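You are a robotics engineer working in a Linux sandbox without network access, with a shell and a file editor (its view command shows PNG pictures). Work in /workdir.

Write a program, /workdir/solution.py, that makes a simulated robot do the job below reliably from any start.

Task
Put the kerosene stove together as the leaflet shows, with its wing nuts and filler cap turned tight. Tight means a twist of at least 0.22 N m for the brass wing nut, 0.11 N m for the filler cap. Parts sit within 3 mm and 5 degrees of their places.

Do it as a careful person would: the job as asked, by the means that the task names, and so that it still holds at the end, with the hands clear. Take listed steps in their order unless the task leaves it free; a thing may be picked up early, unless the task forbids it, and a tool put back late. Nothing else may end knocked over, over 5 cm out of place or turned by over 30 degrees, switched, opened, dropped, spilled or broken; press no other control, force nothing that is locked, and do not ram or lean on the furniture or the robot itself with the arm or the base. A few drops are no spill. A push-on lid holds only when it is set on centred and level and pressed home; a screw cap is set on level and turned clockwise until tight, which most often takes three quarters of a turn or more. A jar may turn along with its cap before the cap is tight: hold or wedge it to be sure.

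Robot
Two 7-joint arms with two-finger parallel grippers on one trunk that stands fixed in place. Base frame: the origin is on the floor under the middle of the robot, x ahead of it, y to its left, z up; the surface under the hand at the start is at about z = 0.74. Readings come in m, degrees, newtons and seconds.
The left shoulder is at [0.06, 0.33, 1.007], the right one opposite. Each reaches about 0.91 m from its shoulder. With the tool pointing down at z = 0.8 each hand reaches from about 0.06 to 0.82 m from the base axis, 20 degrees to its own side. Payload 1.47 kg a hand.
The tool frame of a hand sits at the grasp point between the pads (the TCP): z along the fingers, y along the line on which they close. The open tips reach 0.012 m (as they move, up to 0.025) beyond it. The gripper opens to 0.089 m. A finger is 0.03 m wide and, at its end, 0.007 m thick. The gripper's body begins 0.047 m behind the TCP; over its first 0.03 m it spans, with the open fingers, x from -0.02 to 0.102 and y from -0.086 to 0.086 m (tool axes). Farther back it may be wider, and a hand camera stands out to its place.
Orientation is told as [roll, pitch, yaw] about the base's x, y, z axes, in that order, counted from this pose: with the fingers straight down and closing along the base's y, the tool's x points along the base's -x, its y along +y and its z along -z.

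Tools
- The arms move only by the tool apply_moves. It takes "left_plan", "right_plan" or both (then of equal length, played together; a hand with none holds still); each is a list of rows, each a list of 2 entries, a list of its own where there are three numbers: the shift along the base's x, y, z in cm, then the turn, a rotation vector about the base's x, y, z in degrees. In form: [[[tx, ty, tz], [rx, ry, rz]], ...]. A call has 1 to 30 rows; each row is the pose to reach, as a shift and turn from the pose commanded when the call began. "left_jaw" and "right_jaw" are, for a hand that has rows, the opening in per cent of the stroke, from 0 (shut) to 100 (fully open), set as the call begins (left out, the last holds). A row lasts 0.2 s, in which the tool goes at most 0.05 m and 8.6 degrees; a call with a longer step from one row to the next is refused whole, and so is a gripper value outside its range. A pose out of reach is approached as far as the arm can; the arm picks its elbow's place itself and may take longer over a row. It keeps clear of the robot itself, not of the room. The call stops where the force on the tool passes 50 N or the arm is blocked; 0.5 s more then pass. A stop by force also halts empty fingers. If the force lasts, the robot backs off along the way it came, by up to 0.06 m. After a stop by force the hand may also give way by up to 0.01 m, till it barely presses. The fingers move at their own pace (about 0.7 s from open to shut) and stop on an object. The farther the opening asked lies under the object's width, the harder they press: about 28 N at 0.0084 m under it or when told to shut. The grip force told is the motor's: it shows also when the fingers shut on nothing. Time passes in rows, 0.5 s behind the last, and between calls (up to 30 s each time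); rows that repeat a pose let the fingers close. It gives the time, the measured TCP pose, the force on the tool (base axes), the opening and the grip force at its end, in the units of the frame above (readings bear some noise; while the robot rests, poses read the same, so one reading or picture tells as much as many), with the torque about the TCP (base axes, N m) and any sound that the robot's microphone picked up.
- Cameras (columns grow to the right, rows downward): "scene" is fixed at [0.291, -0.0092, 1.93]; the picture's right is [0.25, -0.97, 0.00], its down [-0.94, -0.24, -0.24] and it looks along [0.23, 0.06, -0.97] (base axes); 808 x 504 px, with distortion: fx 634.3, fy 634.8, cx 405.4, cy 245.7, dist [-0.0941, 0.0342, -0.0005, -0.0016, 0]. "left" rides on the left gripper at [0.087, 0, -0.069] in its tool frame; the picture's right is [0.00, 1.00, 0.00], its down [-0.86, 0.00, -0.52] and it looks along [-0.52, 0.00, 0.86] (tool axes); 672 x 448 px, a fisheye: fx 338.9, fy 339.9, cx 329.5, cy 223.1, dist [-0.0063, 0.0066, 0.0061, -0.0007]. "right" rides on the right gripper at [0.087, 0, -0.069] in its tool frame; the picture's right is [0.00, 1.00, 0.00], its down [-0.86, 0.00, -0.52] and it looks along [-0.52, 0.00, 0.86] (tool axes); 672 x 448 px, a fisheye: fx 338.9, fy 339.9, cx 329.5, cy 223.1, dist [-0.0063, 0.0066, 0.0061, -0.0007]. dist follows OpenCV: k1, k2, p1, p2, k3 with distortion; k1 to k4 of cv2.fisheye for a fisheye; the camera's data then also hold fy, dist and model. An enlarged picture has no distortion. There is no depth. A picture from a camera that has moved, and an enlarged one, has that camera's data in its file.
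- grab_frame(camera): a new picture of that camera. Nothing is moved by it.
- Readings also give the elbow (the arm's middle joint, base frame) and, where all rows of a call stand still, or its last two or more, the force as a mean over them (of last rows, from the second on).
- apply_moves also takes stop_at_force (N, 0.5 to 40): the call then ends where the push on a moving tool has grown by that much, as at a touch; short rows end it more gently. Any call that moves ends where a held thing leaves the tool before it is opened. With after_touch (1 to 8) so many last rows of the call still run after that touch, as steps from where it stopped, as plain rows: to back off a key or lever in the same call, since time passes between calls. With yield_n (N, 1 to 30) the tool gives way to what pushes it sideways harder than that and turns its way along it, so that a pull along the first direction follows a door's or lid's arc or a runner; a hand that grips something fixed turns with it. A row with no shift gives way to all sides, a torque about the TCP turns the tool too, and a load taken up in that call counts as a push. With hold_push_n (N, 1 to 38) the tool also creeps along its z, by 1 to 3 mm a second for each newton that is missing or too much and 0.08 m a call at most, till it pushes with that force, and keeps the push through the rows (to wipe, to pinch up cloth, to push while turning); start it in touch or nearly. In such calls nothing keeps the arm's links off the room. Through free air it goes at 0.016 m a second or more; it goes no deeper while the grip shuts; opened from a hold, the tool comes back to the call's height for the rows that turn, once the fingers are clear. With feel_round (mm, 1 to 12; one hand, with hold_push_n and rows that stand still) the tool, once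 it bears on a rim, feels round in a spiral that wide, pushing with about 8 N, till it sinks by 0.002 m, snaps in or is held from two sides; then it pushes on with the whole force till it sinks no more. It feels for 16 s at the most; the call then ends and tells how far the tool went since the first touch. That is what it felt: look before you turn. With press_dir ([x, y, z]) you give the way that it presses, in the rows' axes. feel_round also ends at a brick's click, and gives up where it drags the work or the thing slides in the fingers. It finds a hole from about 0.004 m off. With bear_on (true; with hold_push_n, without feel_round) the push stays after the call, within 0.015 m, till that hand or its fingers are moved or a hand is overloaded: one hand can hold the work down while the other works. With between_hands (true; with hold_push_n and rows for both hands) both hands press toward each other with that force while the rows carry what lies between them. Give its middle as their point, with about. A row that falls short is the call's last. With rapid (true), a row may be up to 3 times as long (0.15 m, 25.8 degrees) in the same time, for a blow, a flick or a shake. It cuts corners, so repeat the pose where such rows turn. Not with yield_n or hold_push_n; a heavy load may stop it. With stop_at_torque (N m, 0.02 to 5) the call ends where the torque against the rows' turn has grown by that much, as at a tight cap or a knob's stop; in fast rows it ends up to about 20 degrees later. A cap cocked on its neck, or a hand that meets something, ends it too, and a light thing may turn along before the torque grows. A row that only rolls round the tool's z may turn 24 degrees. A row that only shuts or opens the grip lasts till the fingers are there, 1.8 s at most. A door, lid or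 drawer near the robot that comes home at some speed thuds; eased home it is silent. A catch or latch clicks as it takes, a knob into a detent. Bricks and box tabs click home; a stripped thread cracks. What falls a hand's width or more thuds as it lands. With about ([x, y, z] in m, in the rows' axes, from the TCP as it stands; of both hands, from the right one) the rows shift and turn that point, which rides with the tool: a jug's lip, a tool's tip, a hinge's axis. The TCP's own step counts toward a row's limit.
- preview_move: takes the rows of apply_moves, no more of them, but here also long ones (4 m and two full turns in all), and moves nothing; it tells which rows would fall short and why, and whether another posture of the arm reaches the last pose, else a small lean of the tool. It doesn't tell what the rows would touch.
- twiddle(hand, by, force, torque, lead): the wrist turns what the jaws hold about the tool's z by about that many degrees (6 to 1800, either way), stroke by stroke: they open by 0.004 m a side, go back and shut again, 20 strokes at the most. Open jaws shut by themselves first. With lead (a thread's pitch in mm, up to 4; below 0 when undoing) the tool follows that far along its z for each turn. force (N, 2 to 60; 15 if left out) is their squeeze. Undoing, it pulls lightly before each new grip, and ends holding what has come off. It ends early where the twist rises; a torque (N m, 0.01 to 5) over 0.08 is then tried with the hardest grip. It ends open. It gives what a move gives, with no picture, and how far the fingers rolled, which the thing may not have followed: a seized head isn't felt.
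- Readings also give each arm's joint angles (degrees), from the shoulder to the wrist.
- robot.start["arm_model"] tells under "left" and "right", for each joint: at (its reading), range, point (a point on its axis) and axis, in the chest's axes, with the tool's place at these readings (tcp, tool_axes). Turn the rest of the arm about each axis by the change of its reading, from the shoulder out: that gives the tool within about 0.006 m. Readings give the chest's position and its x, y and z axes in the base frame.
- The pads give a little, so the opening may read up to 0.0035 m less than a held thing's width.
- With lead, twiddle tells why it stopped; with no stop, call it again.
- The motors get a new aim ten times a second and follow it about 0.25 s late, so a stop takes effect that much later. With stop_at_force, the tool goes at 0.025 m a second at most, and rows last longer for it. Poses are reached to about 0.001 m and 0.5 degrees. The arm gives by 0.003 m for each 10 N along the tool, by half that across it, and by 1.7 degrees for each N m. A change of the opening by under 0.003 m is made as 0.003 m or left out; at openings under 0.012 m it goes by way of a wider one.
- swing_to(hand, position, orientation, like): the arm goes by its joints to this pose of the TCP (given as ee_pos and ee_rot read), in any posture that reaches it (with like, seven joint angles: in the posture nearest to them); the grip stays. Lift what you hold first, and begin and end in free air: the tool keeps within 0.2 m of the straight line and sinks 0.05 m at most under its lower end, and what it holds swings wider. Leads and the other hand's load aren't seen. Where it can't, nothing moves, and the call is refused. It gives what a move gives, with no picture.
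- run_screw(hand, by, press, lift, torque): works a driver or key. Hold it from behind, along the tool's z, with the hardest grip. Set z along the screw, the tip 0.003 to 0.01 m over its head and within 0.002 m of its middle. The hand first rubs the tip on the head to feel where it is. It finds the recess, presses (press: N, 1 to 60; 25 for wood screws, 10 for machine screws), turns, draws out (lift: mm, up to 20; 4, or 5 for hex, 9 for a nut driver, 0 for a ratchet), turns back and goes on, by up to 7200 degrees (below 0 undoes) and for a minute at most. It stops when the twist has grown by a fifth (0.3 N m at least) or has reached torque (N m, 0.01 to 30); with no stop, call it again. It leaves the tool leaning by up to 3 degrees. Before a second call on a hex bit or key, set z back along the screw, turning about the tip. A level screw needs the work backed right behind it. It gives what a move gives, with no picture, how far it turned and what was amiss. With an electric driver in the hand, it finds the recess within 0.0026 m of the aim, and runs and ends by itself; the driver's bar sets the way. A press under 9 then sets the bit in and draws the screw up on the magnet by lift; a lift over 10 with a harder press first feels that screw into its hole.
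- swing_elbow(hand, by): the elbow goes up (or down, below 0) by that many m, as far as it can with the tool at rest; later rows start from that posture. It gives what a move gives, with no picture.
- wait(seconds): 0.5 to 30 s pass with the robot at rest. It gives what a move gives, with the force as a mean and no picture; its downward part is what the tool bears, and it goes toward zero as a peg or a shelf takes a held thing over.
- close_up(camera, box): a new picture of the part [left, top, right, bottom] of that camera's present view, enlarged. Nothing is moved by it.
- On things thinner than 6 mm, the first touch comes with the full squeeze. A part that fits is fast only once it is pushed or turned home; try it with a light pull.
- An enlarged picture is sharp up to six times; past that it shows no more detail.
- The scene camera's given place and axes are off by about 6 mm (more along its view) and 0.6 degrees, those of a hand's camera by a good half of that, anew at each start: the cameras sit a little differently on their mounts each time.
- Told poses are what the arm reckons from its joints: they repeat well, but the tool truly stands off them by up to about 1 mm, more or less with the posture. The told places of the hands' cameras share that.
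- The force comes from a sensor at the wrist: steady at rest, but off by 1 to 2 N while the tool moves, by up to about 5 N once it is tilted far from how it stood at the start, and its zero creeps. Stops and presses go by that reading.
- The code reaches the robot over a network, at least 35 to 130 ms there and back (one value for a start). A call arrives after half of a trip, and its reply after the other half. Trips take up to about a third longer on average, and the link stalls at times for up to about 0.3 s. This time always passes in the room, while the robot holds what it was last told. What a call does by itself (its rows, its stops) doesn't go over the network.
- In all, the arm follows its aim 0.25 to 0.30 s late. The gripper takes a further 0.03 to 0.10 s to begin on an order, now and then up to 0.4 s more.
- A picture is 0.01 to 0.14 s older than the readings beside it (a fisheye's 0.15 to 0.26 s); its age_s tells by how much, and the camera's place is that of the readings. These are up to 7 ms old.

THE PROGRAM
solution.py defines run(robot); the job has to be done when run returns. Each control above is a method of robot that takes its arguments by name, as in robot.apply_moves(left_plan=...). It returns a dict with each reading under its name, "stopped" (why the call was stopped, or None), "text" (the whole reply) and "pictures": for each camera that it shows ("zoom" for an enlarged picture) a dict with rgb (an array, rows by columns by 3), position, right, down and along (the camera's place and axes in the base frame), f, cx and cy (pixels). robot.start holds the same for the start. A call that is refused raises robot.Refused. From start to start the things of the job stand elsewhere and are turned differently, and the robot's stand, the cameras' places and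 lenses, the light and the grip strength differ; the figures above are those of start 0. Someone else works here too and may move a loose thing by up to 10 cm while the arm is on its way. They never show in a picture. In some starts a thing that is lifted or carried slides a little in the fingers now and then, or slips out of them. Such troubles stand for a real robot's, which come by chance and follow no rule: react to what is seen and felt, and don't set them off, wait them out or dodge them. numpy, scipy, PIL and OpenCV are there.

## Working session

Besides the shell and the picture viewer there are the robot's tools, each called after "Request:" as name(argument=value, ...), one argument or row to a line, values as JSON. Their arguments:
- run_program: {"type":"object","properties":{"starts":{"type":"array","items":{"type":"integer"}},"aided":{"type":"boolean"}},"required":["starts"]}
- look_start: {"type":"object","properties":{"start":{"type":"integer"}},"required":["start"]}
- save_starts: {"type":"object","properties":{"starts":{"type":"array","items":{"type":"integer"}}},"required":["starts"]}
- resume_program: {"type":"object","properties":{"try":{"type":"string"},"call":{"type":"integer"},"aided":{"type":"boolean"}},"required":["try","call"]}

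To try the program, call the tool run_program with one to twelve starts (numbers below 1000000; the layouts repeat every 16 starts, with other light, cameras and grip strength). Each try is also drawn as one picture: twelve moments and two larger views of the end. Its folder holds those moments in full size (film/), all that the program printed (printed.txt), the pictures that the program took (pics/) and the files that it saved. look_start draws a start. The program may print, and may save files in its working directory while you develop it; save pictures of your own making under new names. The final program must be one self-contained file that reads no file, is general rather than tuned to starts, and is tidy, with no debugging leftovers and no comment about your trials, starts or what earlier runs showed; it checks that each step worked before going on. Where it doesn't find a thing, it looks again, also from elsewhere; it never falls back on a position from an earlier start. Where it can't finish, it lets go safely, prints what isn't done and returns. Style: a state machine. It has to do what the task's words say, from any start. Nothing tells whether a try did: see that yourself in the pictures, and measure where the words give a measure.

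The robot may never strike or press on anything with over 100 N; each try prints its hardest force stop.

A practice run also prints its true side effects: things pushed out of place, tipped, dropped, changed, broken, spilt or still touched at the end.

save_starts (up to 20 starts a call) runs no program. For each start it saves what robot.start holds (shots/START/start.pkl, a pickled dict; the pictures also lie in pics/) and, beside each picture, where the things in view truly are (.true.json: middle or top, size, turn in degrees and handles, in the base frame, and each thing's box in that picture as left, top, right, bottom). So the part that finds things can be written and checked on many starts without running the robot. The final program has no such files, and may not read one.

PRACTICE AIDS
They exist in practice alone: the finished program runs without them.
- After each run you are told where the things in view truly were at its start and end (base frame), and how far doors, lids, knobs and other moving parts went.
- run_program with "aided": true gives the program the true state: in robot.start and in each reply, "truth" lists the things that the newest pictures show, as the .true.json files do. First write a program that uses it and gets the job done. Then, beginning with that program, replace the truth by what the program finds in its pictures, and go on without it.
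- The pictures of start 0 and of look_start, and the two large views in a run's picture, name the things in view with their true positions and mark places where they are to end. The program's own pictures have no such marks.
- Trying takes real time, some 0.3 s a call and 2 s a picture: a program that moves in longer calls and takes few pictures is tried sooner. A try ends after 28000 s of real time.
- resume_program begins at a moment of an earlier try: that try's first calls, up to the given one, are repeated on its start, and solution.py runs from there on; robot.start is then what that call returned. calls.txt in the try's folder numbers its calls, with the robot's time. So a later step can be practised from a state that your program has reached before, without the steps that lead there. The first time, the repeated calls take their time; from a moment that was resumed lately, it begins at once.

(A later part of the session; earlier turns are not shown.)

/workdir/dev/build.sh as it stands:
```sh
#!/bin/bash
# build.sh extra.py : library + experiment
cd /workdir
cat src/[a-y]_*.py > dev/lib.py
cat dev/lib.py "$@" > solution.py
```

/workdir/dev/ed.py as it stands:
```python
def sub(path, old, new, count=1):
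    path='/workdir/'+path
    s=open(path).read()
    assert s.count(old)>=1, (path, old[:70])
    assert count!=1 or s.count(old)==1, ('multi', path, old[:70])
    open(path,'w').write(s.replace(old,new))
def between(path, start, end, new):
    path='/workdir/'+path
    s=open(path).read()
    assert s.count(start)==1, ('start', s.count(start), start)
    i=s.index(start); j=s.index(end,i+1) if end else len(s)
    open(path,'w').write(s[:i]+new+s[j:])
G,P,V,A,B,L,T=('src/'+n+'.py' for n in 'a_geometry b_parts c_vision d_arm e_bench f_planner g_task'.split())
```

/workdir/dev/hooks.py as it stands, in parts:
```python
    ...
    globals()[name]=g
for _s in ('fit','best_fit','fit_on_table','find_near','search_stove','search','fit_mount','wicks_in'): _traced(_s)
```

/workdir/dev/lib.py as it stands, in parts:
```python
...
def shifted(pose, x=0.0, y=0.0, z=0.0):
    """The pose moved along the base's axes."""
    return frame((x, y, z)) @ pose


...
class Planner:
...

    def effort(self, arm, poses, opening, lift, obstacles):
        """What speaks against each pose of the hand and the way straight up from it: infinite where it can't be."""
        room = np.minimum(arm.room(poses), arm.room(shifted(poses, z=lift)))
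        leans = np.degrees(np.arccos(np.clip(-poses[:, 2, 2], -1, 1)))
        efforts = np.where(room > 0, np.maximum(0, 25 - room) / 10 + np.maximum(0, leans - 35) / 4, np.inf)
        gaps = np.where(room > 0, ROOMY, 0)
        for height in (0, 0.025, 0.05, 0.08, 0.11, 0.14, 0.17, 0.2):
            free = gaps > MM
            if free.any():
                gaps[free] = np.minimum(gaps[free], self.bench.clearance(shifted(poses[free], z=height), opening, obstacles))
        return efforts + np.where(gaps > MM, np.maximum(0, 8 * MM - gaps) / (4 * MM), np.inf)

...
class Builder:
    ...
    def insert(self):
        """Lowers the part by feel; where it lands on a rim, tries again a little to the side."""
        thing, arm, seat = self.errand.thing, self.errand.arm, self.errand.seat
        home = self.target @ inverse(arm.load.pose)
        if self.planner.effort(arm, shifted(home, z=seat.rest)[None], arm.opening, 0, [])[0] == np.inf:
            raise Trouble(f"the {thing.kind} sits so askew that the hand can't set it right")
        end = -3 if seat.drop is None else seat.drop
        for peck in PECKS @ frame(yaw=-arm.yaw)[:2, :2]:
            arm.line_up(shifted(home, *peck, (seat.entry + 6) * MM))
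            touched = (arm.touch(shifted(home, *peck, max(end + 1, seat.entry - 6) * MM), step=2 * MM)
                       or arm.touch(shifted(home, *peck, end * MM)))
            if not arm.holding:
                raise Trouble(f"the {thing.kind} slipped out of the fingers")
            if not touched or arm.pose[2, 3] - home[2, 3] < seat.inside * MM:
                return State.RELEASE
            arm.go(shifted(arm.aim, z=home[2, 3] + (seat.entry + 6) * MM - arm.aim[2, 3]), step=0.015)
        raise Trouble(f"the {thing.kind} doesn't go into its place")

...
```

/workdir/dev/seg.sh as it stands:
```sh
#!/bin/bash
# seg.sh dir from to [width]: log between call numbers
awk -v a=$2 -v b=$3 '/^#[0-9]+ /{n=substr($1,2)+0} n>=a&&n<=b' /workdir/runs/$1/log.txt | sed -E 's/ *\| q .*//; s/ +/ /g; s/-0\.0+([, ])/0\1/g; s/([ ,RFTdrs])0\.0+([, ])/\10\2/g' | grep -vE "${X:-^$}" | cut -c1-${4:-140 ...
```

```bash
cd /workdir && PYTHONPATH=dev python - <<'E'
from ed import *
sub(L,'''        room = np.minimum(arm.room(poses), arm.room(shifted(poses, z=lift)))
        leans = np.degrees(np.arccos(np.clip(-poses[:, 2, 2], -1, 1)))
''','''        leans = np.degrees(np.arccos(np.clip(-poses[:, 2, 2], -1, 1)))
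        room = np.minimum(arm.room(poses), arm.room(shifted(poses, z=lift))) * (leans < steepest)
''')
sub(L,'def effort(self, arm, poses, opening, lift, obstacles):','def effort(self, arm, poses, opening, lift, obstacles, steepest=62):')
sub(T,'arm.opening, 0, [])[0] == np.inf','arm.opening, 0, [], 75)[0] == np.inf')
E
sed -i "s/for _s in ('fit','best_fit','fit_on_table'/for _s in ('fit','best_fit','fit_on_table'/" dev/hooks.py
dev/build.sh dev/hooks.py; python dev/mock.py 36 | sed -E 's/wick:[lr][0-9.]+(\/10°)? //g'; df -h /workdir | tail -1; du -sh runs
```

```text
36 [dips:l7.0 cpu3 by 738] dips:r9.5/30°>53° cap:l0.9(r75) narr:r0.2 spre:r0.4 wide:r2.0 chim:l1.5 [nut:r1.6 by 200] plat:l0.0 nut:l1.1(l220) nut:r1.0(l220) nut:l1.4/10°(l220) pan :r0.0
/dev/vda        252G  2.5G   79G   4% /
1.1G	runs
```

Request:
run_program(
  starts=[49,50,51,52,54,55,59,60,61,62],
)

```text
start 49: the program ran to its end; ended at 1433 s after 730 calls; force stops 0; side effects: none; picture: runs/036_start49/film.png
truly, at the start (base frame, m): stove tank middle [0.411, 0.009, 0.845], turned -88.0 degrees; stove wick middle [0.299, 0.357, 0.778], turned -89.0 degrees; stove wick middle [0.299, 0.325, 0.778], turned -89.0 degrees; stove wick middle [0.299, 0.293, 0.778], turned -89.0 degrees; stove wick middle [0.3, 0.261, 0.778], turned -89.0 degrees; stove wick middle [0.3, 0.229, 0.778], turned -89.0 degrees; stove wick middle [0.3, 0.197, 0.778], turned -89.0 degrees; fuel dipstick middle [0.233, 0.414, 0.746], turned -82.0 degrees; narrow flame sleeve middle [0.406, -0.406, 0.774], turned 67.0 degrees; flame spreader middle [0.501, -0.43, 0.754], turned 51.0 degrees; wide flame sleeve middle [0.284, -0.437, 0.779], turned -92.0 degrees; stove chimney middle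 [0.301, -0.273, 0.782], turned -112.0 degrees; stove top plate middle [0.553, 0.31, 0.746], turned -166.0 degrees; pan ring middle [0.518, -0.229, 0.76], turned -84.0 degrees; brass wing nut middle [0.301, 0.428, 0.749], turned -2.0 degrees; brass wing nut middle [0.243, 0.109, 0.749], turned -87.0 degrees
truly, at the end (base frame, m): stove tank middle [0.411, 0.009, 0.845], turned -88.0 degrees; stove wick middle [0.412, -0.025, 0.83], turned 92.0 degrees; stove wick middle [0.41, 0.043, 0.83], turned 62.0 degrees; stove wick middle [0.382, -0.009, 0.83], turned -149.0 degrees; fuel dipstick middle [0.46, -0.071, 0.825], turned -163.0 degrees; narrow flame sleeve middle [0.411, 0.009, 0.872], turned -20.0 degrees; flame spreader middle [0.411, 0.008, 0.912], turned 52.0 degrees; wide flame sleeve middle [0.411, 0.009, 0.877], turned 180.0 degrees; stove chimney middle [0.411, 0.009, 0.88], turned 162.0 degrees; stove top plate middle [0.412, 0.009, 0.936], turned 32.0 degrees; pan ring middle [0.404, 0.009, 0.946], turned -179.0 degrees; brass wing nut middle [0.365, -0.076, 0.942], turned -139.0 degrees; brass wing nut middle [0.36, 0.091, 0.942], turned -76.0 degrees; brass wing nut middle [0.507, 0.012, 0.942], turned -17.0 degrees; filler cap middle [0.318, 0.006, 0.811], turned 88.0 degrees; wick block middle [0.3, 0.267, 0.755], turned -89.0 degrees
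#394 Setback: the fingers didn't close on the plate as they should.
#398 The plate stands elsewhere now.
#730 The stove is put together.

start 50: the program ran to its end; ended at 770 s after 442 calls; force stops 0; side effects: none; picture: runs/036_start50/film.png
truly, at the start (base frame, m): stove tank middle [0.638, 0.077, 0.845], turned 178.0 degrees; stove wick middle [0.441, 0.343, 0.778], turned -89.0 degrees; stove wick middle [0.441, 0.311, 0.778], turned -89.0 degrees; stove wick middle [0.442, 0.279, 0.778], turned -89.0 degrees; stove wick middle [0.443, 0.247, 0.778], turned -89.0 degrees; stove wick middle [0.443, 0.215, 0.778], turned -89.0 degrees; stove wick middle [0.444, 0.183, 0.778], turned -89.0 degrees; fuel dipstick middle [0.36, 0.344, 0.745], turned 79.0 degrees; narrow flame sleeve middle [0.561, -0.472, 0.774], turned 175.0 degrees; flame spreader middle [0.66, -0.419, 0.754], turned 173.0 degrees; wide flame sleeve middle [0.469, -0.335, 0.779], turned 19.0 degrees; stove chimney middle [0.42, -0.188, 0.782], turned 166.0 degrees; stove top plate middle [0.71, 0.405, 0.746], turned -116.0 degrees; pan ring middle [0.651, -0.25, 0.76], turned 6.0 degrees; brass wing nut middle [0.409, 0.017, 0.749], turned 39.0 degrees; brass wing nut middle [0.483, 0.007, 0.749], turned -67.0 degrees
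truly, at the end (base frame, m): stove tank middle [0.625, 0.112, 0.845], turned -174.0 degrees; fuel dipstick middle [0.549, 0.056, 0.825], turned 123.0 degrees; flame spreader middle [0.625, 0.112, 0.912], turned 135.0 degrees; wide flame sleeve middle [0.625, 0.112, 0.877], turned 11.0 degrees; stove chimney middle [0.625, 0.111, 0.88], turned -97.0 degrees; stove top plate middle [0.724, 0.406, 0.746], turned -120.0 degrees; pan ring middle [0.651, -0.25, 0.76], turned 6.0 degrees; brass wing nut middle [0.409, 0.017, 0.749], turned 39.0 degrees; brass wing nut middle [0.38, -0.14, 0.749], turned -90.0 degrees; brass wing nut middle [0.407, -0.051, 0.749], turned -58.0 degrees; filler cap middle [0.615, 0.204, 0.811], turned -36.0 degrees
#380 Setback: the plate didn't come up with the hand.
#389 Setback: the plate didn't come up with the hand.
#398 Setback: the plate didn't come up with the hand.
#406 Setback: the fingers didn't close on the plate as they should.
#414 Setback: the fingers didn't close on the plate as they should.
#422 Setback: the fingers didn't close on the plate as they should.
#430 Setback: the fingers didn't close on the plate as they should.
#439 Setback: the plate didn't come up with the hand.
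#442 Not done: plate, nut, nut, nut, pan ring.

start 51: the program ran to its end; ended at 765 s after 444 calls; force stops 0; side effects: none; picture: runs/036_start51/film.png
truly, at the start (base frame, m): stove tank middle [0.725, 0.15, 0.845], turned -90.0 degrees; stove wick middle [0.571, 0.518, 0.778], turned -80.0 degrees; stove wick middle [0.577, 0.487, 0.778], turned -80.0 degrees; stove wick middle [0.582, 0.455, 0.778], turned -80.0 degrees; stove wick middle [0.588, 0.424, 0.778], turned -80.0 degrees; stove wick middle [0.594, 0.393, 0.778], turned -80.0 degrees; stove wick middle [0.6, 0.361, 0.778], turned -80.0 degrees; fuel dipstick middle [0.707, 0.34, 0.746], turned -172.0 degrees; narrow flame sleeve middle [0.627, -0.341, 0.774], turned 107.0 degrees; flame spreader middle [0.779, -0.343, 0.754], turned 126.0 degrees; wide flame sleeve middle [0.614, -0.222, 0.779], turned 15.0 degrees; stove chimney middle [0.607, -0.066, 0.782], turned -82.0 degrees; stove top plate middle [0.787, 0.519, 0.746], turned -178.0 degrees; pan ring middle [0.814, -0.116, 0.76], turned -94.0 degrees; brass wing nut middle [0.84, 0.329, 0.749], turned -114.0 degrees; brass wing nut middle [0.558, 0.276, 0.749], turned -144.0 degrees
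truly, at the end (base frame, m): stove tank middle [0.64, 0.157, 0.845], turned -87.0 degrees; stove wick middle [0.638, 0.191, 0.83], turned 104.0 degrees; fuel dipstick middle [0.691, 0.078, 0.825], turned 167.0 degrees; narrow flame sleeve middle [0.64, 0.156, 0.872], turned -130.0 degrees; flame spreader middle [0.64, 0.156, 0.912], turned 128.0 degrees; wide flame sleeve middle [0.64, 0.157, 0.877], turned -17.0 degrees; stove chimney middle [0.64, 0.157, 0.88], turned -63.0 degrees; stove top plate middle [0.641, 0.157, 0.936], turned 153.0 degrees; pan ring middle [0.814, -0.116, 0.76], turned -94.0 degrees; brass wing nut middle [0.736, 0.162, 0.948], turned -103.0 degrees; brass wing nut middle [0.739, -0.202, 0.749], turned -120.0 degrees; brass wing nut middle [0.7, -0.321, 0.749], turned 30.0 degrees; filler cap middle [0.547, 0.152, 0.811], turned 142.0 degrees
#102 Setback: the tank wouldn't slide (stopped in row 25 (left hand): the held thing left the tool; the commanded pose is now the measured one).
#113 Setback: the tank was moved.
#433 Setback: no hand has room to turn the nut.
#435 Setback: no hand has room to turn the nut.
#437 Setback: no hand has room to turn the nut.
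#438 Setback: no hand has room to turn the nut.
#439 Setback: no hand has room to turn the nut.
#440 Setback: no hand has room to turn the nut.
#441 Setback: no hand has room to turn the nut.
#442 Setback: no hand has room to turn the nut.
#444 Not done: nut, nut, nut, pan ring.

start 52: the program ran to its end; ended at 1560 s after 812 calls; force stops 0; side effects: none; picture: runs/036_start52/film.png
truly, at the start (base frame, m): stove tank middle [0.498, 0.05, 0.845], turned -94.0 degrees; stove wick middle [0.342, 0.406, 0.778], turned -88.0 degrees; stove wick middle [0.342, 0.374, 0.778], turned -88.0 degrees; stove wick middle [0.343, 0.342, 0.778], turned -88.0 degrees; stove wick middle [0.344, 0.31, 0.778], turned -88.0 degrees; stove wick middle [0.345, 0.278, 0.778], turned -88.0 degrees; stove wick middle [0.346, 0.246, 0.778], turned -88.0 degrees; fuel dipstick middle [0.312, 0.467, 0.746], turned 71.0 degrees; narrow flame sleeve middle [0.463, -0.431, 0.774], turned 41.0 degrees; flame spreader middle [0.551, -0.403, 0.754], turned 112.0 degrees; wide flame sleeve middle [0.342, -0.399, 0.779], turned 42.0 degrees; stove chimney middle [0.335, -0.161, 0.782], turned -95.0 degrees; stove top plate middle [0.583, 0.352, 0.746], turned -77.0 degrees; pan ring middle [0.552, -0.216, 0.76], turned -95.0 degrees; brass wing nut middle [0.409, 0.457, 0.749], turned -62.0 degrees; brass wing nut middle [0.33, 0.099, 0.749], turned 156.0 degrees
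truly, at the end (base frame, m): stove tank middle [0.498, 0.05, 0.845], turned -94.0 degrees; stove wick middle [0.526, 0.031, 0.83], turned 147.0 degrees; stove wick middle [0.529, 0.065, 0.83], turned 33.0 degrees; stove wick middle [0.5, 0.084, 0.83], turned -94.0 degrees; stove wick middle [0.47, 0.069, 0.83], turned 116.0 degrees; fuel dipstick middle [0.54, -0.035, 0.825], turned 131.0 degrees; narrow flame sleeve middle [0.498, 0.05, 0.872], turned 38.0 degrees; flame spreader middle [0.499, 0.05, 0.912], turned 169.0 degrees; wide flame sleeve middle [0.499, 0.05, 0.877], turned -171.0 degrees; stove chimney middle [0.498, 0.05, 0.88], turned 95.0 degrees; stove top plate middle [0.499, 0.051, 0.936], turned -94.0 degrees; pan ring middle [0.506, 0.056, 0.946], turned 31.0 degrees; brass wing nut middle [0.594, 0.044, 0.942], turned -20.0 degrees; brass wing nut middle [0.445, -0.03, 0.942], turned -114.0 degrees; brass wing nut middle [0.455, 0.136, 0.942], turned 100.0 degrees; filler cap middle [0.405, 0.056, 0.811], turned -151.0 degrees
#183 Setback: the wick doesn't go into its place.
#278 The nut stands elsewhere now.
#538 Setback: the nut isn't where it was.
#547 Setback: the left hand was stopped on its way (it fell short).
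#664 Looking again for the nut.
#812 The stove is put together.

start 54: the program ran to its end; ended at 345 s after 193 calls; force stops 0; side effects: none; picture: runs/036_start54/film.png
truly, at the start (base frame, m): stove tank middle [0.59, 0.128, 0.845], turned -90.0 degrees; stove wick middle [0.426, 0.47, 0.778], turned -94.0 degrees; stove wick middle [0.423, 0.438, 0.778], turned -94.0 degrees; stove wick middle [0.421, 0.406, 0.778], turned -94.0 degrees; stove wick middle [0.418, 0.374, 0.778], turned -94.0 degrees; stove wick middle [0.416, 0.342, 0.778], turned -94.0 degrees; stove wick middle [0.413, 0.31, 0.778], turned -94.0 degrees; fuel dipstick middle [0.455, 0.434, 0.746], turned 164.0 degrees; narrow flame sleeve middle [0.543, -0.365, 0.774], turned -111.0 degrees; flame spreader middle [0.698, -0.393, 0.754], turned -163.0 degrees; wide flame sleeve middle [0.464, -0.256, 0.779], turned -78.0 degrees; stove chimney middle [0.432, -0.109, 0.782], turned -85.0 degrees; stove top plate middle [0.66, 0.447, 0.746], turned -114.0 degrees; pan ring middle [0.656, -0.182, 0.76], turned -101.0 degrees; brass wing nut middle [0.41, 0.198, 0.749], turned -52.0 degrees; brass wing nut middle [0.39, 0.122, 0.749], turned 37.0 degrees
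truly, at the end (base frame, m): stove tank middle [0.59, 0.128, 0.845], turned -90.0 degrees; stove wick middle [0.589, 0.094, 0.83], turned -93.0 degrees; stove wick middle [0.619, 0.111, 0.83], turned 147.0 degrees; stove wick middle [0.619, 0.146, 0.83], turned -147.0 degrees; stove wick middle [0.59, 0.163, 0.83], turned -93.0 degrees; stove wick middle [0.561, 0.146, 0.83], turned 149.0 degrees; stove wick middle [0.56, 0.112, 0.83], turned 43.0 degrees; fuel dipstick middle [0.455, 0.434, 0.746], turned 164.0 degrees; narrow flame sleeve middle [0.543, -0.365, 0.774], turned -111.0 degrees; flame spreader middle [0.698, -0.393, 0.754], turned -163.0 degrees; wide flame sleeve middle [0.464, -0.256, 0.779], turned -78.0 degrees; stove chimney middle [0.432, -0.109, 0.782], turned -85.0 degrees; stove top plate middle [0.66, 0.447, 0.746], turned -114.0 degrees; pan ring middle [0.656, -0.182, 0.76], turned -101.0 degrees; brass wing nut middle [0.41, 0.198, 0.749], turned -52.0 degrees; brass wing nut middle [0.39, 0.122, 0.749], turned 37.0 degrees
#181 Setback: no hand can bring the dipstick to its place.
#183 Setback: no hand can bring the dipstick to its place.
#185 Setback: no hand can bring the dipstick to its place.
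#187 Setback: no hand can bring the dipstick to its place.
#188 Setback: no hand can bring the dipstick to its place.
#189 Setback: no hand can bring the dipstick to its place.
#190 Setback: no hand can bring the dipstick to its place.
#191 Setback: no hand can bring the dipstick to its place.
#193 Not done: dipstick, cap, narrow sleeve, spreader, wide sleeve, chimney, plate, nut, nut, nut, pan ring.

start 55: the program ran to its end; ended at 495 s after 252 calls; force stops 0; side effects: none; picture: runs/036_start55/film.png
truly, at the start (base frame, m): stove tank middle [0.625, 0.05, 0.845], turned -90.0 degrees; stove wick middle [0.503, 0.4, 0.778], turned -92.0 degrees; stove wick middle [0.503, 0.369, 0.778], turned -92.0 degrees; stove wick middle [0.502, 0.337, 0.778], turned -92.0 degrees; stove wick middle [0.501, 0.305, 0.778], turned -92.0 degrees; stove wick middle [0.5, 0.273, 0.778], turned -92.0 degrees; stove wick middle [0.499, 0.241, 0.778], turned -92.0 degrees; fuel dipstick middle [0.424, 0.472, 0.746], turned -138.0 degrees; narrow flame sleeve middle [0.773, -0.459, 0.774], turned 50.0 degrees; flame spreader middle [0.593, -0.445, 0.754], turned -96.0 degrees; wide flame sleeve middle [0.515, -0.323, 0.779], turned 160.0 degrees; stove chimney middle [0.503, -0.15, 0.782], turned -90.0 degrees; stove top plate middle [0.698, 0.352, 0.746], turned 163.0 degrees; pan ring middle [0.705, -0.215, 0.76], turned -80.0 degrees; brass wing nut middle [0.428, 0.177, 0.749], turned 95.0 degrees; brass wing nut middle [0.473, 0.127, 0.749], turned -39.0 degrees
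truly, at the end (base frame, m): stove tank middle [0.58, 0.049, 0.845], turned -86.0 degrees; stove wick middle [0.582, 0.015, 0.83], turned -87.0 degrees; stove wick middle [0.61, 0.034, 0.83], turned 153.0 degrees; stove wick middle [0.608, 0.068, 0.83], turned 33.0 degrees; stove wick middle [0.577, 0.083, 0.83], turned 93.0 degrees; stove wick middle [0.549, 0.065, 0.83], turned 153.0 degrees; stove wick middle [0.551, 0.031, 0.83], turned 33.0 degrees; fuel dipstick middle [0.632, -0.03, 0.826], turned 154.0 degrees; narrow flame sleeve middle [0.773, -0.459, 0.774], turned 50.0 degrees; flame spreader middle [0.593, -0.445, 0.754], turned -96.0 degrees; wide flame sleeve middle [0.515, -0.323, 0.779], turned 160.0 degrees; stove chimney middle [0.503, -0.15, 0.782], turned -90.0 degrees; stove top plate middle [0.698, 0.352, 0.746], turned 163.0 degrees; pan ring middle [0.705, -0.215, 0.76], turned -80.0 degrees; brass wing nut middle [0.428, 0.177, 0.749], turned 95.0 degrees; brass wing nut middle [0.421, 0.12, 0.749], turned 180.0 degrees
#93 The dipstick stands elsewhere now.
#234 Setback: the hand met something on its way down to the cap.
#239 The cap stands elsewhere now.
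#239 Setback: no hand can bring the cap to its place.
#241 Setback: no hand can bring the cap to its place.
#243 Setback: no hand can bring the cap to its place.
#245 Setback: no hand can bring the cap to its place.
#247 Setback: no hand can bring the cap to its place.
#249 Setback: no hand can bring the cap to its place.
#250 Setback: no hand can bring the cap to its place.
#252 Not done: cap, narrow sleeve, spreader, wide sleeve, chimney, plate, nut, nut, nut, pan ring.

start 59: the program ran to its end; ended at 550 s after 301 calls; force stops 0; side effects: none; picture: runs/036_start59/film.png
truly, at the start (base frame, m): stove tank middle [0.714, 0.162, 0.845], turned -89.0 degrees; stove wick middle [0.561, 0.54, 0.778], turned -94.0 degrees; stove wick middle [0.559, 0.508, 0.778], turned -94.0 degrees; stove wick middle [0.557, 0.476, 0.778], turned -94.0 degrees; stove wick middle [0.554, 0.444, 0.778], turned -94.0 degrees; stove wick middle [0.552, 0.413, 0.778], turned -94.0 degrees; stove wick middle [0.55, 0.381, 0.778], turned -94.0 degrees; fuel dipstick middle [0.513, 0.387, 0.746], turned -9.0 degrees; narrow flame sleeve middle [0.635, -0.354, 0.774], turned -13.0 degrees; flame spreader middle [0.773, -0.327, 0.754], turned -127.0 degrees; wide flame sleeve middle [0.589, -0.206, 0.779], turned -80.0 degrees; stove chimney middle [0.619, -0.06, 0.782], turned -93.0 degrees; stove top plate middle [0.755, 0.42, 0.746], turned -90.0 degrees; pan ring middle [0.814, -0.156, 0.76], turned -93.0 degrees; brass wing nut middle [0.682, 0.583, 0.749], turned -80.0 degrees; brass wing nut middle [0.559, 0.249, 0.749], turned 36.0 degrees
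truly, at the end (base frame, m): stove tank middle [0.649, 0.169, 0.845], turned -89.0 degrees; stove wick middle [0.65, 0.135, 0.83], turned 91.0 degrees; stove wick middle [0.679, 0.153, 0.83], turned 139.0 degrees; stove wick middle [0.679, 0.187, 0.83], turned -148.0 degrees; stove wick middle [0.649, 0.203, 0.83], turned -87.0 degrees; stove wick middle [0.62, 0.186, 0.83], turned 162.0 degrees; stove wick middle [0.62, 0.152, 0.83], turned -149.0 degrees; fuel dipstick middle [0.681, 0.002, 0.746], turned -64.0 degrees; narrow flame sleeve middle [0.635, -0.354, 0.774], turned -13.0 degrees; flame spreader middle [0.773, -0.327, 0.754], turned -127.0 degrees; wide flame sleeve middle [0.589, -0.206, 0.779], turned -80.0 degrees; stove chimney middle [0.619, -0.06, 0.782], turned -93.0 degrees; stove top plate middle [0.755, 0.42, 0.746], turned -90.0 degrees; pan ring middle [0.814, -0.156, 0.76], turned -93.0 degrees; brass wing nut middle [0.682, 0.583, 0.749], turned -80.0 degrees; brass wing nut middle [0.64, 0.54, 0.749], turned 30.0 degrees
#70 Setback: the fingers didn't close on the nut as they should.
#74 The nut stands elsewhere now.
#114 Setback: the tank wouldn't slide (stopped in row 21 (left hand): the held thing left the tool; the commanded pose is now the measured one).
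#125 Setback: the tank was moved.
#282 Setback: the dipstick doesn't sit in its place.
#291 Setback: no hand can bring the dipstick to its place.
#293 Setback: no hand can bring the dipstick to its place.
#295 Setback: no hand can bring the dipstick to its place.
#296 Setback: no hand can bring the dipstick to its place.
#297 Setback: no hand can bring the dipstick to its place.
#298 Setback: no hand can bring the dipstick to its place.
#299 Setback: no hand can bring the dipstick to its place.
#301 Not done: dipstick, cap, narrow sleeve, spreader, wide sleeve, chimney, plate, nut, nut, nut, pan ring.

start 60: the program ran to its end; ended at 1232 s after 652 calls; force stops 0; side effects: none; picture: runs/036_start60/film.png
truly, at the start (base frame, m): stove tank middle [0.545, 0.228, 0.845], turned -83.0 degrees; stove wick middle [0.373, 0.567, 0.778], turned -89.0 degrees; stove wick middle [0.374, 0.535, 0.778], turned -89.0 degrees; stove wick middle [0.374, 0.503, 0.778], turned -89.0 degrees; stove wick middle [0.374, 0.471, 0.778], turned -89.0 degrees; stove wick middle [0.375, 0.439, 0.778], turned -89.0 degrees; stove wick middle [0.375, 0.407, 0.778], turned -89.0 degrees; fuel dipstick middle [0.37, 0.65, 0.746], turned 61.0 degrees; narrow flame sleeve middle [0.487, -0.241, 0.774], turned -174.0 degrees; flame spreader middle [0.673, -0.234, 0.754], turned 25.0 degrees; wide flame sleeve middle [0.392, -0.136, 0.779], turned -112.0 degrees; stove chimney middle [0.386, 0.014, 0.782], turned -97.0 degrees; stove top plate middle [0.581, 0.501, 0.746], turned 93.0 degrees; pan ring middle [0.6, -0.036, 0.76], turned 102.0 degrees; brass wing nut middle [0.387, 0.212, 0.749], turned -109.0 degrees; brass wing nut middle [0.43, 0.556,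 0.749], turned -87.0 degrees
truly, at the end (base frame, m): stove tank middle [0.544, 0.228, 0.845], turned -83.0 degrees; stove wick middle [0.576, 0.215, 0.83], turned -173.0 degrees; stove wick middle [0.571, 0.248, 0.83], turned -113.0 degrees; stove wick middle [0.54, 0.262, 0.83], turned -83.0 degrees; stove wick middle [0.513, 0.241, 0.83], turned -24.0 degrees; fuel dipstick middle [0.601, 0.152, 0.825], turned 172.0 degrees; narrow flame sleeve middle [0.544, 0.229, 0.872], turned 118.0 degrees; flame spreader middle [0.544, 0.229, 0.912], turned 167.0 degrees; wide flame sleeve middle [0.545, 0.227, 0.877], turned 89.0 degrees; stove chimney middle [0.545, 0.228, 0.88], turned 120.0 degrees; stove top plate middle [0.544, 0.228, 0.936], turned -83.0 degrees; pan ring middle [0.544, 0.219, 0.946], turned -100.0 degrees; brass wing nut middle [0.64, 0.24, 0.942], turned -11.0 degrees; brass wing nut middle [0.486, 0.304, 0.942], turned 130.0 degrees; brass wing nut middle [0.507, 0.139, 0.942], turned 21.0 degrees; filler cap middle [0.452, 0.216, 0.811], turned 80.0 degrees
#652 The stove is put together.

start 61: the program ran to its end; ended at 1381 s after 731 calls; force stops 0; side effects: none; picture: runs/036_start61/film.png
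truly, at the start (base frame, m): stove tank middle [0.575, 0.05, 0.845], turned -90.0 degrees; stove wick middle [0.442, 0.409, 0.778], turned -95.0 degrees; stove wick middle [0.439, 0.377, 0.778], turned -95.0 degrees; stove wick middle [0.437, 0.345, 0.778], turned -95.0 degrees; stove wick middle [0.434, 0.313, 0.778], turned -95.0 degrees; stove wick middle [0.431, 0.282, 0.778], turned -95.0 degrees; stove wick middle [0.428, 0.25, 0.778], turned -95.0 degrees; fuel dipstick middle [0.375, 0.341, 0.746], turned -1.0 degrees; narrow flame sleeve middle [0.61, -0.355, 0.774], turned -68.0 degrees; flame spreader middle [0.635, -0.485, 0.754], turned 152.0 degrees; wide flame sleeve middle [0.429, -0.325, 0.779], turned -57.0 degrees; stove chimney middle [0.454, -0.149, 0.782], turned -95.0 degrees; stove top plate middle [0.626, 0.346, 0.746], turned -98.0 degrees; pan ring middle [0.665, -0.178, 0.76], turned -88.0 degrees; brass wing nut middle [0.427, 0.153, 0.749], turned 93.0 degrees; brass wing nut middle [0.426, 0.11, 0.749], turned 170.0 degrees
truly, at the end (base frame, m): stove tank middle [0.575, 0.05, 0.845], turned -90.0 degrees; stove wick middle [0.575, 0.084, 0.83], turned 93.0 degrees; stove wick middle [0.545, 0.067, 0.83], turned -45.0 degrees; stove wick middle [0.546, 0.033, 0.83], turned -143.0 degrees; fuel dipstick middle [0.622, -0.032, 0.825], turned -150.0 degrees; narrow flame sleeve middle [0.575, 0.05, 0.872], turned 136.0 degrees; flame spreader middle [0.575, 0.049, 0.912], turned -135.0 degrees; wide flame sleeve middle [0.574, 0.05, 0.877], turned -117.0 degrees; stove chimney middle [0.575, 0.05, 0.88], turned -50.0 degrees; stove top plate middle [0.574, 0.051, 0.936], turned 30.0 degrees; pan ring middle [0.581, 0.046,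 0.946], turned -37.0 degrees; brass wing nut middle [0.527, 0.133, 0.942], turned -87.0 degrees; brass wing nut middle [0.527, -0.033, 0.942], turned 28.0 degrees; brass wing nut middle [0.671, 0.05, 0.942], turned 147.0 degrees; filler cap middle [0.482, 0.05, 0.811], turned 3.0 degrees; wick block middle [0.434, 0.319, 0.755], turned -95.0 degrees
#254 Setback: the narrow sleeve didn't come up with the hand.
#258 The narrow sleeve stands elsewhere now.
#337 Setback: the nut didn't come up with the hand.
#731 The stove is put together.

start 62: the program ran to its end; ended at 1387 s after 754 calls; force stops 0; side effects: none; picture: runs/036_start62/film.png
truly, at the start (base frame, m): stove tank middle [0.653, 0.205, 0.845], turned -92.0 degrees; stove wick middle [0.411, 0.544, 0.778], turned -93.0 degrees; stove wick middle [0.41, 0.512, 0.778], turned -93.0 degrees; stove wick middle [0.408, 0.48, 0.778], turned -93.0 degrees; stove wick middle [0.406, 0.448, 0.778], turned -93.0 degrees; stove wick middle [0.405, 0.416, 0.778], turned -93.0 degrees; stove wick middle [0.403, 0.384, 0.778], turned -93.0 degrees; fuel dipstick middle [0.387, 0.653, 0.746], turned -76.0 degrees; narrow flame sleeve middle [0.557, -0.304, 0.774], turned -111.0 degrees; flame spreader middle [0.669, -0.262, 0.754], turned 165.0 degrees; wide flame sleeve middle [0.48, -0.134, 0.779], turned 87.0 degrees; stove chimney middle [0.434, 0.031, 0.782], turned -94.0 degrees; stove top plate middle [0.606, 0.599, 0.746], turned 174.0 degrees; pan ring middle [0.651, -0.027, 0.76], turned -93.0 degrees; brass wing nut middle [0.697, 0.364, 0.749], turned 173.0 degrees; brass wing nut middle [0.451, 0.18, 0.749], turned 140.0 degrees
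truly, at the end (base frame, m): stove tank middle [0.624, 0.211, 0.845], turned -93.0 degrees; stove wick middle [0.652, 0.193, 0.83], turned 177.0 degrees; stove wick middle [0.654, 0.227, 0.83], turned -123.0 degrees; stove wick middle [0.625, 0.245, 0.83], turned -98.0 degrees; stove wick middle [0.595, 0.229, 0.83], turned 150.0 degrees; fuel dipstick middle [0.667, 0.127, 0.825], turned 162.0 degrees; narrow flame sleeve middle [0.624, 0.211, 0.872], turned 21.0 degrees; flame spreader middle [0.624, 0.211, 0.912], turned -63.0 degrees; wide flame sleeve middle [0.624, 0.211, 0.877], turned 69.0 degrees; stove chimney middle [0.623, 0.211, 0.88], turned -22.0 degrees; stove top plate middle [0.624, 0.21, 0.936], turned 147.0 degrees; pan ring middle [0.631, 0.216, 0.946], turned 32.0 degrees; brass wing nut middle [0.72, 0.206, 0.942], turned -29.0 degrees; brass wing nut middle [0.58, 0.296, 0.942], turned -89.0 degrees; brass wing nut middle [0.572, 0.13, 0.942], turned -157.0 degrees; filler cap middle [0.531, 0.216, 0.811], turned 5.0 degrees
#754 The stove is put together.
```

```bash
cd /workdir; for d in runs/036_*; do cp -al $d/pics $d/kept; done; X='review|^==' dev/seg.sh 036_start50 48 72 150; echo ....; X='review|^==' dev/seg.sh 036_start50 372 432 150
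```

```text
#48 t105 l20 jaw=100 P478.9,377.2,1010.7 R-24.9,15.1,-40.1 F-0.3,-0.1,-0.2 T0,-0.03,0.01 w88.8/0
 fit_on_table take_stock rack M(0.54,409) d-1.5,-0.3,-0.1 r0,0,-0.1 s-0.4
 wicks ['441,345', '442,313', '442,281', '443,249', '444,217', '444,185']
 errand tank left RELAY [618.1,128.1,739.8 | -0.1,0,178.0] 0 -0,0,-122 -> -0,0,-122 cpu 1
#50 t110 l14 jaw=46.1 P640.6,171.0,958.7 R-0.1,0.2,-122.0 F0,0.0,0.2 T0.01,0,0.00 w41.2/0
 find_near fetch tank M(0.90,787) d-0.1,0.4,0 r0,0,0 s0.0
#53 t111 l1 P640.6,171.0,958.8 R-0.1,0.2,-121.9 F0.1,0,0.2 T0,0.02,0 w41.2/0
#54 t117 l26 force=4 P640.8,171.2,828.4 R-0.1,0.2,-121.9 F-0.1,0,0.1 T0,-0.03,0 w41.2/0
#55 t118 l1 jaw=0 P641.3,170.7,828.8 R0,0.2,-122.0 F1.2,-0.9,0.3 T-0.09,-0.20,-0.03 w22.7/20
#56 t121 l11 force=25 P620.9,213.1,827.6 R0.2,-0.2,-122.1 F3.3,-9.0,0.4 T-0.13,-0.01,0.14 w22.7/20
#57 t122 l1 jaw=46.1 P620.8,213.1,827.6 R0.2,-0.3,-122.1 F0.1,0.2,0.3 T-0.03,0,-0.01 w40.8/0
#58 t124 l8 P620.7,221.4,959.1 R-0.2,0,-122.0 F-0.1,0.2,0.3 T-0.02,-0.03,-0.01 w40.8/0
 find_near slide tank M(0.84,746) d1.6,-6.1,0 r0,0,4.4 s-0.1
 errand wick left seat 1.0 0,-0,-89 -> -0,0,-174 cpu 0
#60 t128 l8 jaw=24.7 P440.9,345.7,912.9 R-0.2,-0.1,-89.0 F0.1,0,0.0 T0,0.01,0 w21.6/0
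 find_near fetch wick M(0.98,59) d-0.2,-1.9,0 r0,0,0 s-0.1
#63 t129 l1 P440.9,343.1,913.0 R-0.2,-0.1,-89.0 F0.1,-0.2,0 T0.03,0,0.00 w21.6/0
#64 t133 l19 force=4 P440.8,343.3,818.3 R-0.3,-0.1,-89.1 F-0.3,0.1,0.1 T-0.02,-0.04,0 w21.6/0
#65 t134 l1 jaw=0 P440.7,343.2,818.3 R0.2,0.1,-89.0 F-0.2,0.2,0.1 T-0.02,-0.03,0 w8.1/20
#66 t136 l7 P440.6,343.4,913.9 R0.2,0.2,-89.0 F-0.2,0,0.3 T0,-0.03,0 w8.1/20
#67 t140 l15 P591.5,109.7,1045.3 R0,0.0,-173.8 F-0.3,0.6,-0.1 T-0.10,-0.04,0.01 w8.1/20
 fit look_at_stove tank M(0.77,939) d0.2,-0.3,0 r0,0.0,-0.1 s-0.3
#69 t142 l4 P592.3,110.1,931.9 R0,0.0,-173.8 F0.1,0.1,-0.2 T-0.02,0.01,0 w8.1/20
 fit look_at_load wick M(0.87,53) d0,-0.8,-0.1 r0.3,0.1,0 s0.3
 fit look_at_guide tank M(0.58,11) d0.3,-0.6,0 r0,0.0,0 s-0.0
#71 t143 l2 P592.5,109.2,917.6 R0.4,0.2,-173.8 F-0.2,0.3,0 T-0.04,-0.03,0.01 w8.1/20
#72 t145 l7 force=4 P592.4,109.1,904.7 R0.4,0.1,-173.8 F0.1,0.1,0.1 T-0.01,0.01,0 w8.1/20
....
#372 t643 l4 P381.2,-139.7,829.1 R0,-0.1,0.9 F0.2,0.2,0 T-0.02,0.04,0.01 w42.4/0
 errand plate left seat 0 -1,-0,-116 -> -1,0,-174 cpu 0
#373 t649 l29 jaw=73 P638.9,306.9,996.6 R-0.8,0,-165.7 F-0.2,0.3,0 T-0.05,-0.02,0.01 w65.3/0
#374 t652 l11 jaw=73 P630.6,447.7,856.4 R-1.2,0,-115.5 F0.2,0.6,0.1 T-0.09,0.04,0.01 w65.3/0
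 find_near fetch plate M(0.80,389) d-1.0,-1.7,0 r0,0,0.1 s0.3
#377 t653 l1 P629.5,445.9,856.9 R-1.2,0.1,-115.5 F0,0.3,-0.2 T-0.03,0.02,0.01 w65.3/0
#378 t658 l20 force=4 P629.5,446.1,759.9 R-1.1,0,-115.5 F-0.2,0.5,0.8 T-0.08,0.01,0.01 w65.3/0 the force on the tool chan
#379 t660 l1 jaw=0 P630.4,445.2,761.2 R-0.8,0.1,-115.8 F1.3,-0.3,3.6 T-0.09,0.05,-0.02 w57.6/19
#380 t661 l7 P628.6,445.3,801.5 R-1.4,0.2,-115.7 F0,0.6,0.2 T-0.08,0.02,0.01 w0.0/16 the held thing left the to
>> Setback: the plate didn't come up with the hand.
#381 t662 l1 jaw=11.2 P628.6,445.4,801.6 R-1.4,0.2,-115.7 F0.2,0.6,0.2 T-0.09,0.05,0.01 w10.0/0
#382 t664 l4 P628.6,445.8,861.9 R-1.4,0.2,-115.7 F-0.1,0.5,-0.1 T-0.07,-0.01,0 w10.0/0
 errand plate left seat 0.3 -1,0,-76 -> -1,0,-134 cpu 0
#383 t666 l7 jaw=73 P624.2,385.1,857.4 R-1.2,0.2,-75.9 F-0.1,0.5,-0.2 T-0.07,-0.01,0.01 w64.7/0
 find_near fetch plate M(0.80,392) d2.1,-1.1,0 r0,0.0,0 s0.1
#386 t667 l1 P625.3,383.2,857.4 R-1.2,0.2,-76.0 F0.3,0.6,-0.1 T-0.10,0.06,0.02 w64.7/0
#387 t672 l20 force=4 P626.8,384.3,759.3 R-0.9,0.1,-75.9 F-0.3,1.3,3.5 T-0.03,-0.11,0.02 w65.7/0
#388 t674 l1 jaw=0 P628.1,383.9,761.2 R-0.4,0.2,-75.7 F1.5,1.1,5.8 T-0.09,-0.09,-0.10 w57.6/20
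#389 t675 l7 P626.5,383.9,813.2 R-1.2,0.2,-75.6 F0.3,0.4,0.7 T-0.05,0.04,0.02 w0.0/17 the held thing left the to
>> Setback: the plate didn't come up with the hand.
#390 t676 l1 jaw=11.2 P626.3,384.0,813.2 R-1.3,0.2,-75.6 F0,0.3,0.2 T-0.04,0,0.02 w10.0/0
#391 t678 l4 P626.2,383.5,873.7 R-1.3,0.3,-75.6 F0.2,0.4,0 T-0.06,0.05,0.01 w10.0/0
 errand plate left seat 0.6 -1,0,-156 -> -1,0,-94 cpu 0
#392 t681 l12 jaw=73 P675.4,487.1,857.2 R-1.4,0.1,-155.5 F0.1,0,0.0 T0,0.02,0.01 w64.7/0
 find_near fetch plate M(0.46,222) d3.8,1.5,-0.1 r0,0,-1.9 s-0.5
#395 t682 l1 P682.0,489.9,857.7 R-1.4,0.1,-157.6 F0.1,0.5,0.1 T-0.07,0.02,0.01 w64.7/0
#396 t687 l20 force=4 P681.9,490.2,760.1 R-1.3,0.1,-157.6 F-0.3,0.6,1.2 T-0.08,0.03,0 w64.7/0 the force on the tool chan
#397 t689 l1 jaw=0 P682.6,489.1,761.5 R-1.0,0.1,-157.6 F0.9,-0.9,2.0 T-0.37,-0.12,-0.01 w58.0/20
#398 t690 l7 P681.1,489.4,812.8 R-1.2,0,-157.6 F0.1,0.4,-0.4 T-0.06,0.04,0.01 w0.0/16 the held thing left the to
>> Setback: the plate didn't come up with the hand.
#399 t691 l1 jaw=11.2 P681.2,489.6,813.0 R-1.1,0,-157.6 F0.4,0.1,0.1 T-0.01,0.07,0.02 w10.0/0
#400 t693 l5 P680.9,489.6,873.5 R-1.1,0,-157.6 F0.1,0.4,0.3 T-0.06,0.03,0.01 w10.0/0
 errand plate left seat 0.9 1,-0,82 -> 1,-0,146 cpu 0
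#401 t697 l17 jaw=73 P627.5,419.4,857.4 R1.2,-0.2,82.2 F0.3,0.5,0.4 T-0.07,0.04,0.01 w64.0/0
 find_near fetch plate M(0.74,338) d2.0,-3.5,0 r0,0,-3.8 s0.2
#404 t698 l1 P630.5,421.1,856.7 R1.2,-0.2,78.5 F0.5,0.6,-0.2 T-0.08,0.09,0.01 w64.0/0
#405 t703 l20 force=4 P630.7,421.0,760.2 R1.1,-0.1,78.5 F-0.5,0.5,1.0 T-0.06,-0.01,0 w64.0/0 the force on the tool chan
#406 t705 l1 jaw=0 P631.4,421.3,761.4 R1.0,-0.2,78.2 F-0.9,-0.5,2.3 T-0.17,-0.49,-0.09 w58.8/20
>> Setback: the fingers didn't close on the plate as they should.
#407 t706 l1 jaw=77.3 P630.8,421.5,759.9 R1.0,-0.2,78.7 F-0.1,0.5,0 T-0.07,0,0.01 w68.4/0
#408 t707 l5 P630.0,421.3,820.3 R1.0,-0.2,78.7 F0.1,0.4,0.1 T-0.06,0.02,0.01 w68.4/0
 errand plate left seat 1.2 1,-0,139 -> 1,-0,86 cpu 1
#409 t710 l10 jaw=73 P658.8,336.2,857.4 R1.2,0,138.6 F0,0.2,-0.1 T-0.02,0.01,0 w64.4/0
 find_near fetch plate M(0.71,346) d2.3,0.4,0 r0,0.0,-1.0 s0.3
#412 t712 l1 P659.8,338.2,856.9 R1.2,0,137.6 F0.4,0.5,0.1 T-0.08,0.06,0.01 w64.4/0
#413 t716 l20 force=4 P660.1,338.0,760.3 R1.1,0,137.6 F-0.2,0.3,1.0 T-0.06,-0.01,0.01 w64.4/0 the force on the tool chan
#414 t718 l1 jaw=0 P660.4,338.1,761.1 R0.9,-0.1,137.4 F0.3,1.1,3.5 T0.06,-0.05,-0.14 w59.2/20
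>> Setback: the fingers didn't close on the plate as they should.
#415 t719 l1 jaw=77.8 P660.0,338.2,759.7 R1.4,-0.2,137.4 F0.1,0.3,0.2 T-0.05,0.01,0.01 w69.6/0
#416 t721 l5 P660.2,338.7,820.2 R1.3,-0.1,137.4 F0,0.4,0.1 T-0.05,0,0.01 w69.6/0
 errand plate left seat 2.4 -1,0,-43 -> -1,0,-94 cpu 0
#417 t726 l24 jaw=73 P659.5,338.2,856.1 R-1.0,0,-42.7 F0.2,0.6,0.1 T-0.09,0.04,0.01 w64.4/0
 find_near fetch plate M(0.68,314) d-0.1,1.8,0 r0,0.0,-8.2 s0.3
#420 t728 l2 P651.3,349.1,856.2 R-1.0,0,-50.9 F0.2,-0.1,0 T0.01,0.03,0.01 w64.4/0
#421 t733 l20 force=4 P650.6,348.5,759.9 R-1.0,0,-50.8 F-0.3,0.1,1.2 T0,-0.02,0.01 w64.7/0 the force on the tool chan
#422 t734 l1 jaw=0 P650.8,349.7,760.9 R-0.5,-0.1,-50.7 F1.4,1.6,2.2 T0.02,-0.08,0.03 w59.5/20
>> Setback: the fingers didn't close on the plate as they should.
#423 t735 l1 jaw=78.1 P650.9,349.8,759.8 R-1.1,0,-50.7 F-0.4,0.2,0 T-0.02,-0.05,0.01 w68.8/0
#424 t737 l5 P651.3,349.4,819.9 R-1.0,0,-50.7 F0,0.2,-0.2 T-0.03,0.02,0.01 w68.8/0
 errand plate left seat 3.3 -1,0,-131 -> -1,0,-174 cpu 0
#425 t740 l12 jaw=73 P653.3,465.3,856.9 R-1.3,0,-130.9 F-0.1,0.2,0.1 T-0.03,-0.01,0.01 w64.7/0
 find_near fetch plate M(0.66,323) d1.3,2.1,0 r0,0,8.0 s-0.9
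#428 t742 l2 P647.0,457.2,857.4 R-1.3,0,-122.8 F0,0.4,0.1 T-0.08,0.01,0.01 w64.7/0
#429 t747 l20 force=4 P647.0,457.4,759.9 R-1.2,-0.1,-122.7 F-0.1,-0.2,0.7 T-0.04,-0.03,0.01 w65.3/0 the force on the tool chan
#430 t748 l1 jaw=0 P646.3,456.7,761.0 R-0.9,0.3,-123.0 F0.4,-0.3,1.9 T-0.29,-0.40,-0.14 w59.5/19
>> Setback: the fingers didn't close on the plate as they should.
#431 t750 l1 jaw=78.1 P646.5,456.6,759.8 R-1.2,-0.2,-122.5 F-0.1,0,0.1 T0,0.00,0.01 w69.2/0
#432 t751 l5 P646.5,456.8,819.8 R-1.1,-0.1,-122.5 F0.1,0.5,0.2 T-0.07,0.02,0.02 w69.2/0
 errand plate left seat 3.6 -1,0,-83 -> -1,0,-134 cpu 0
```

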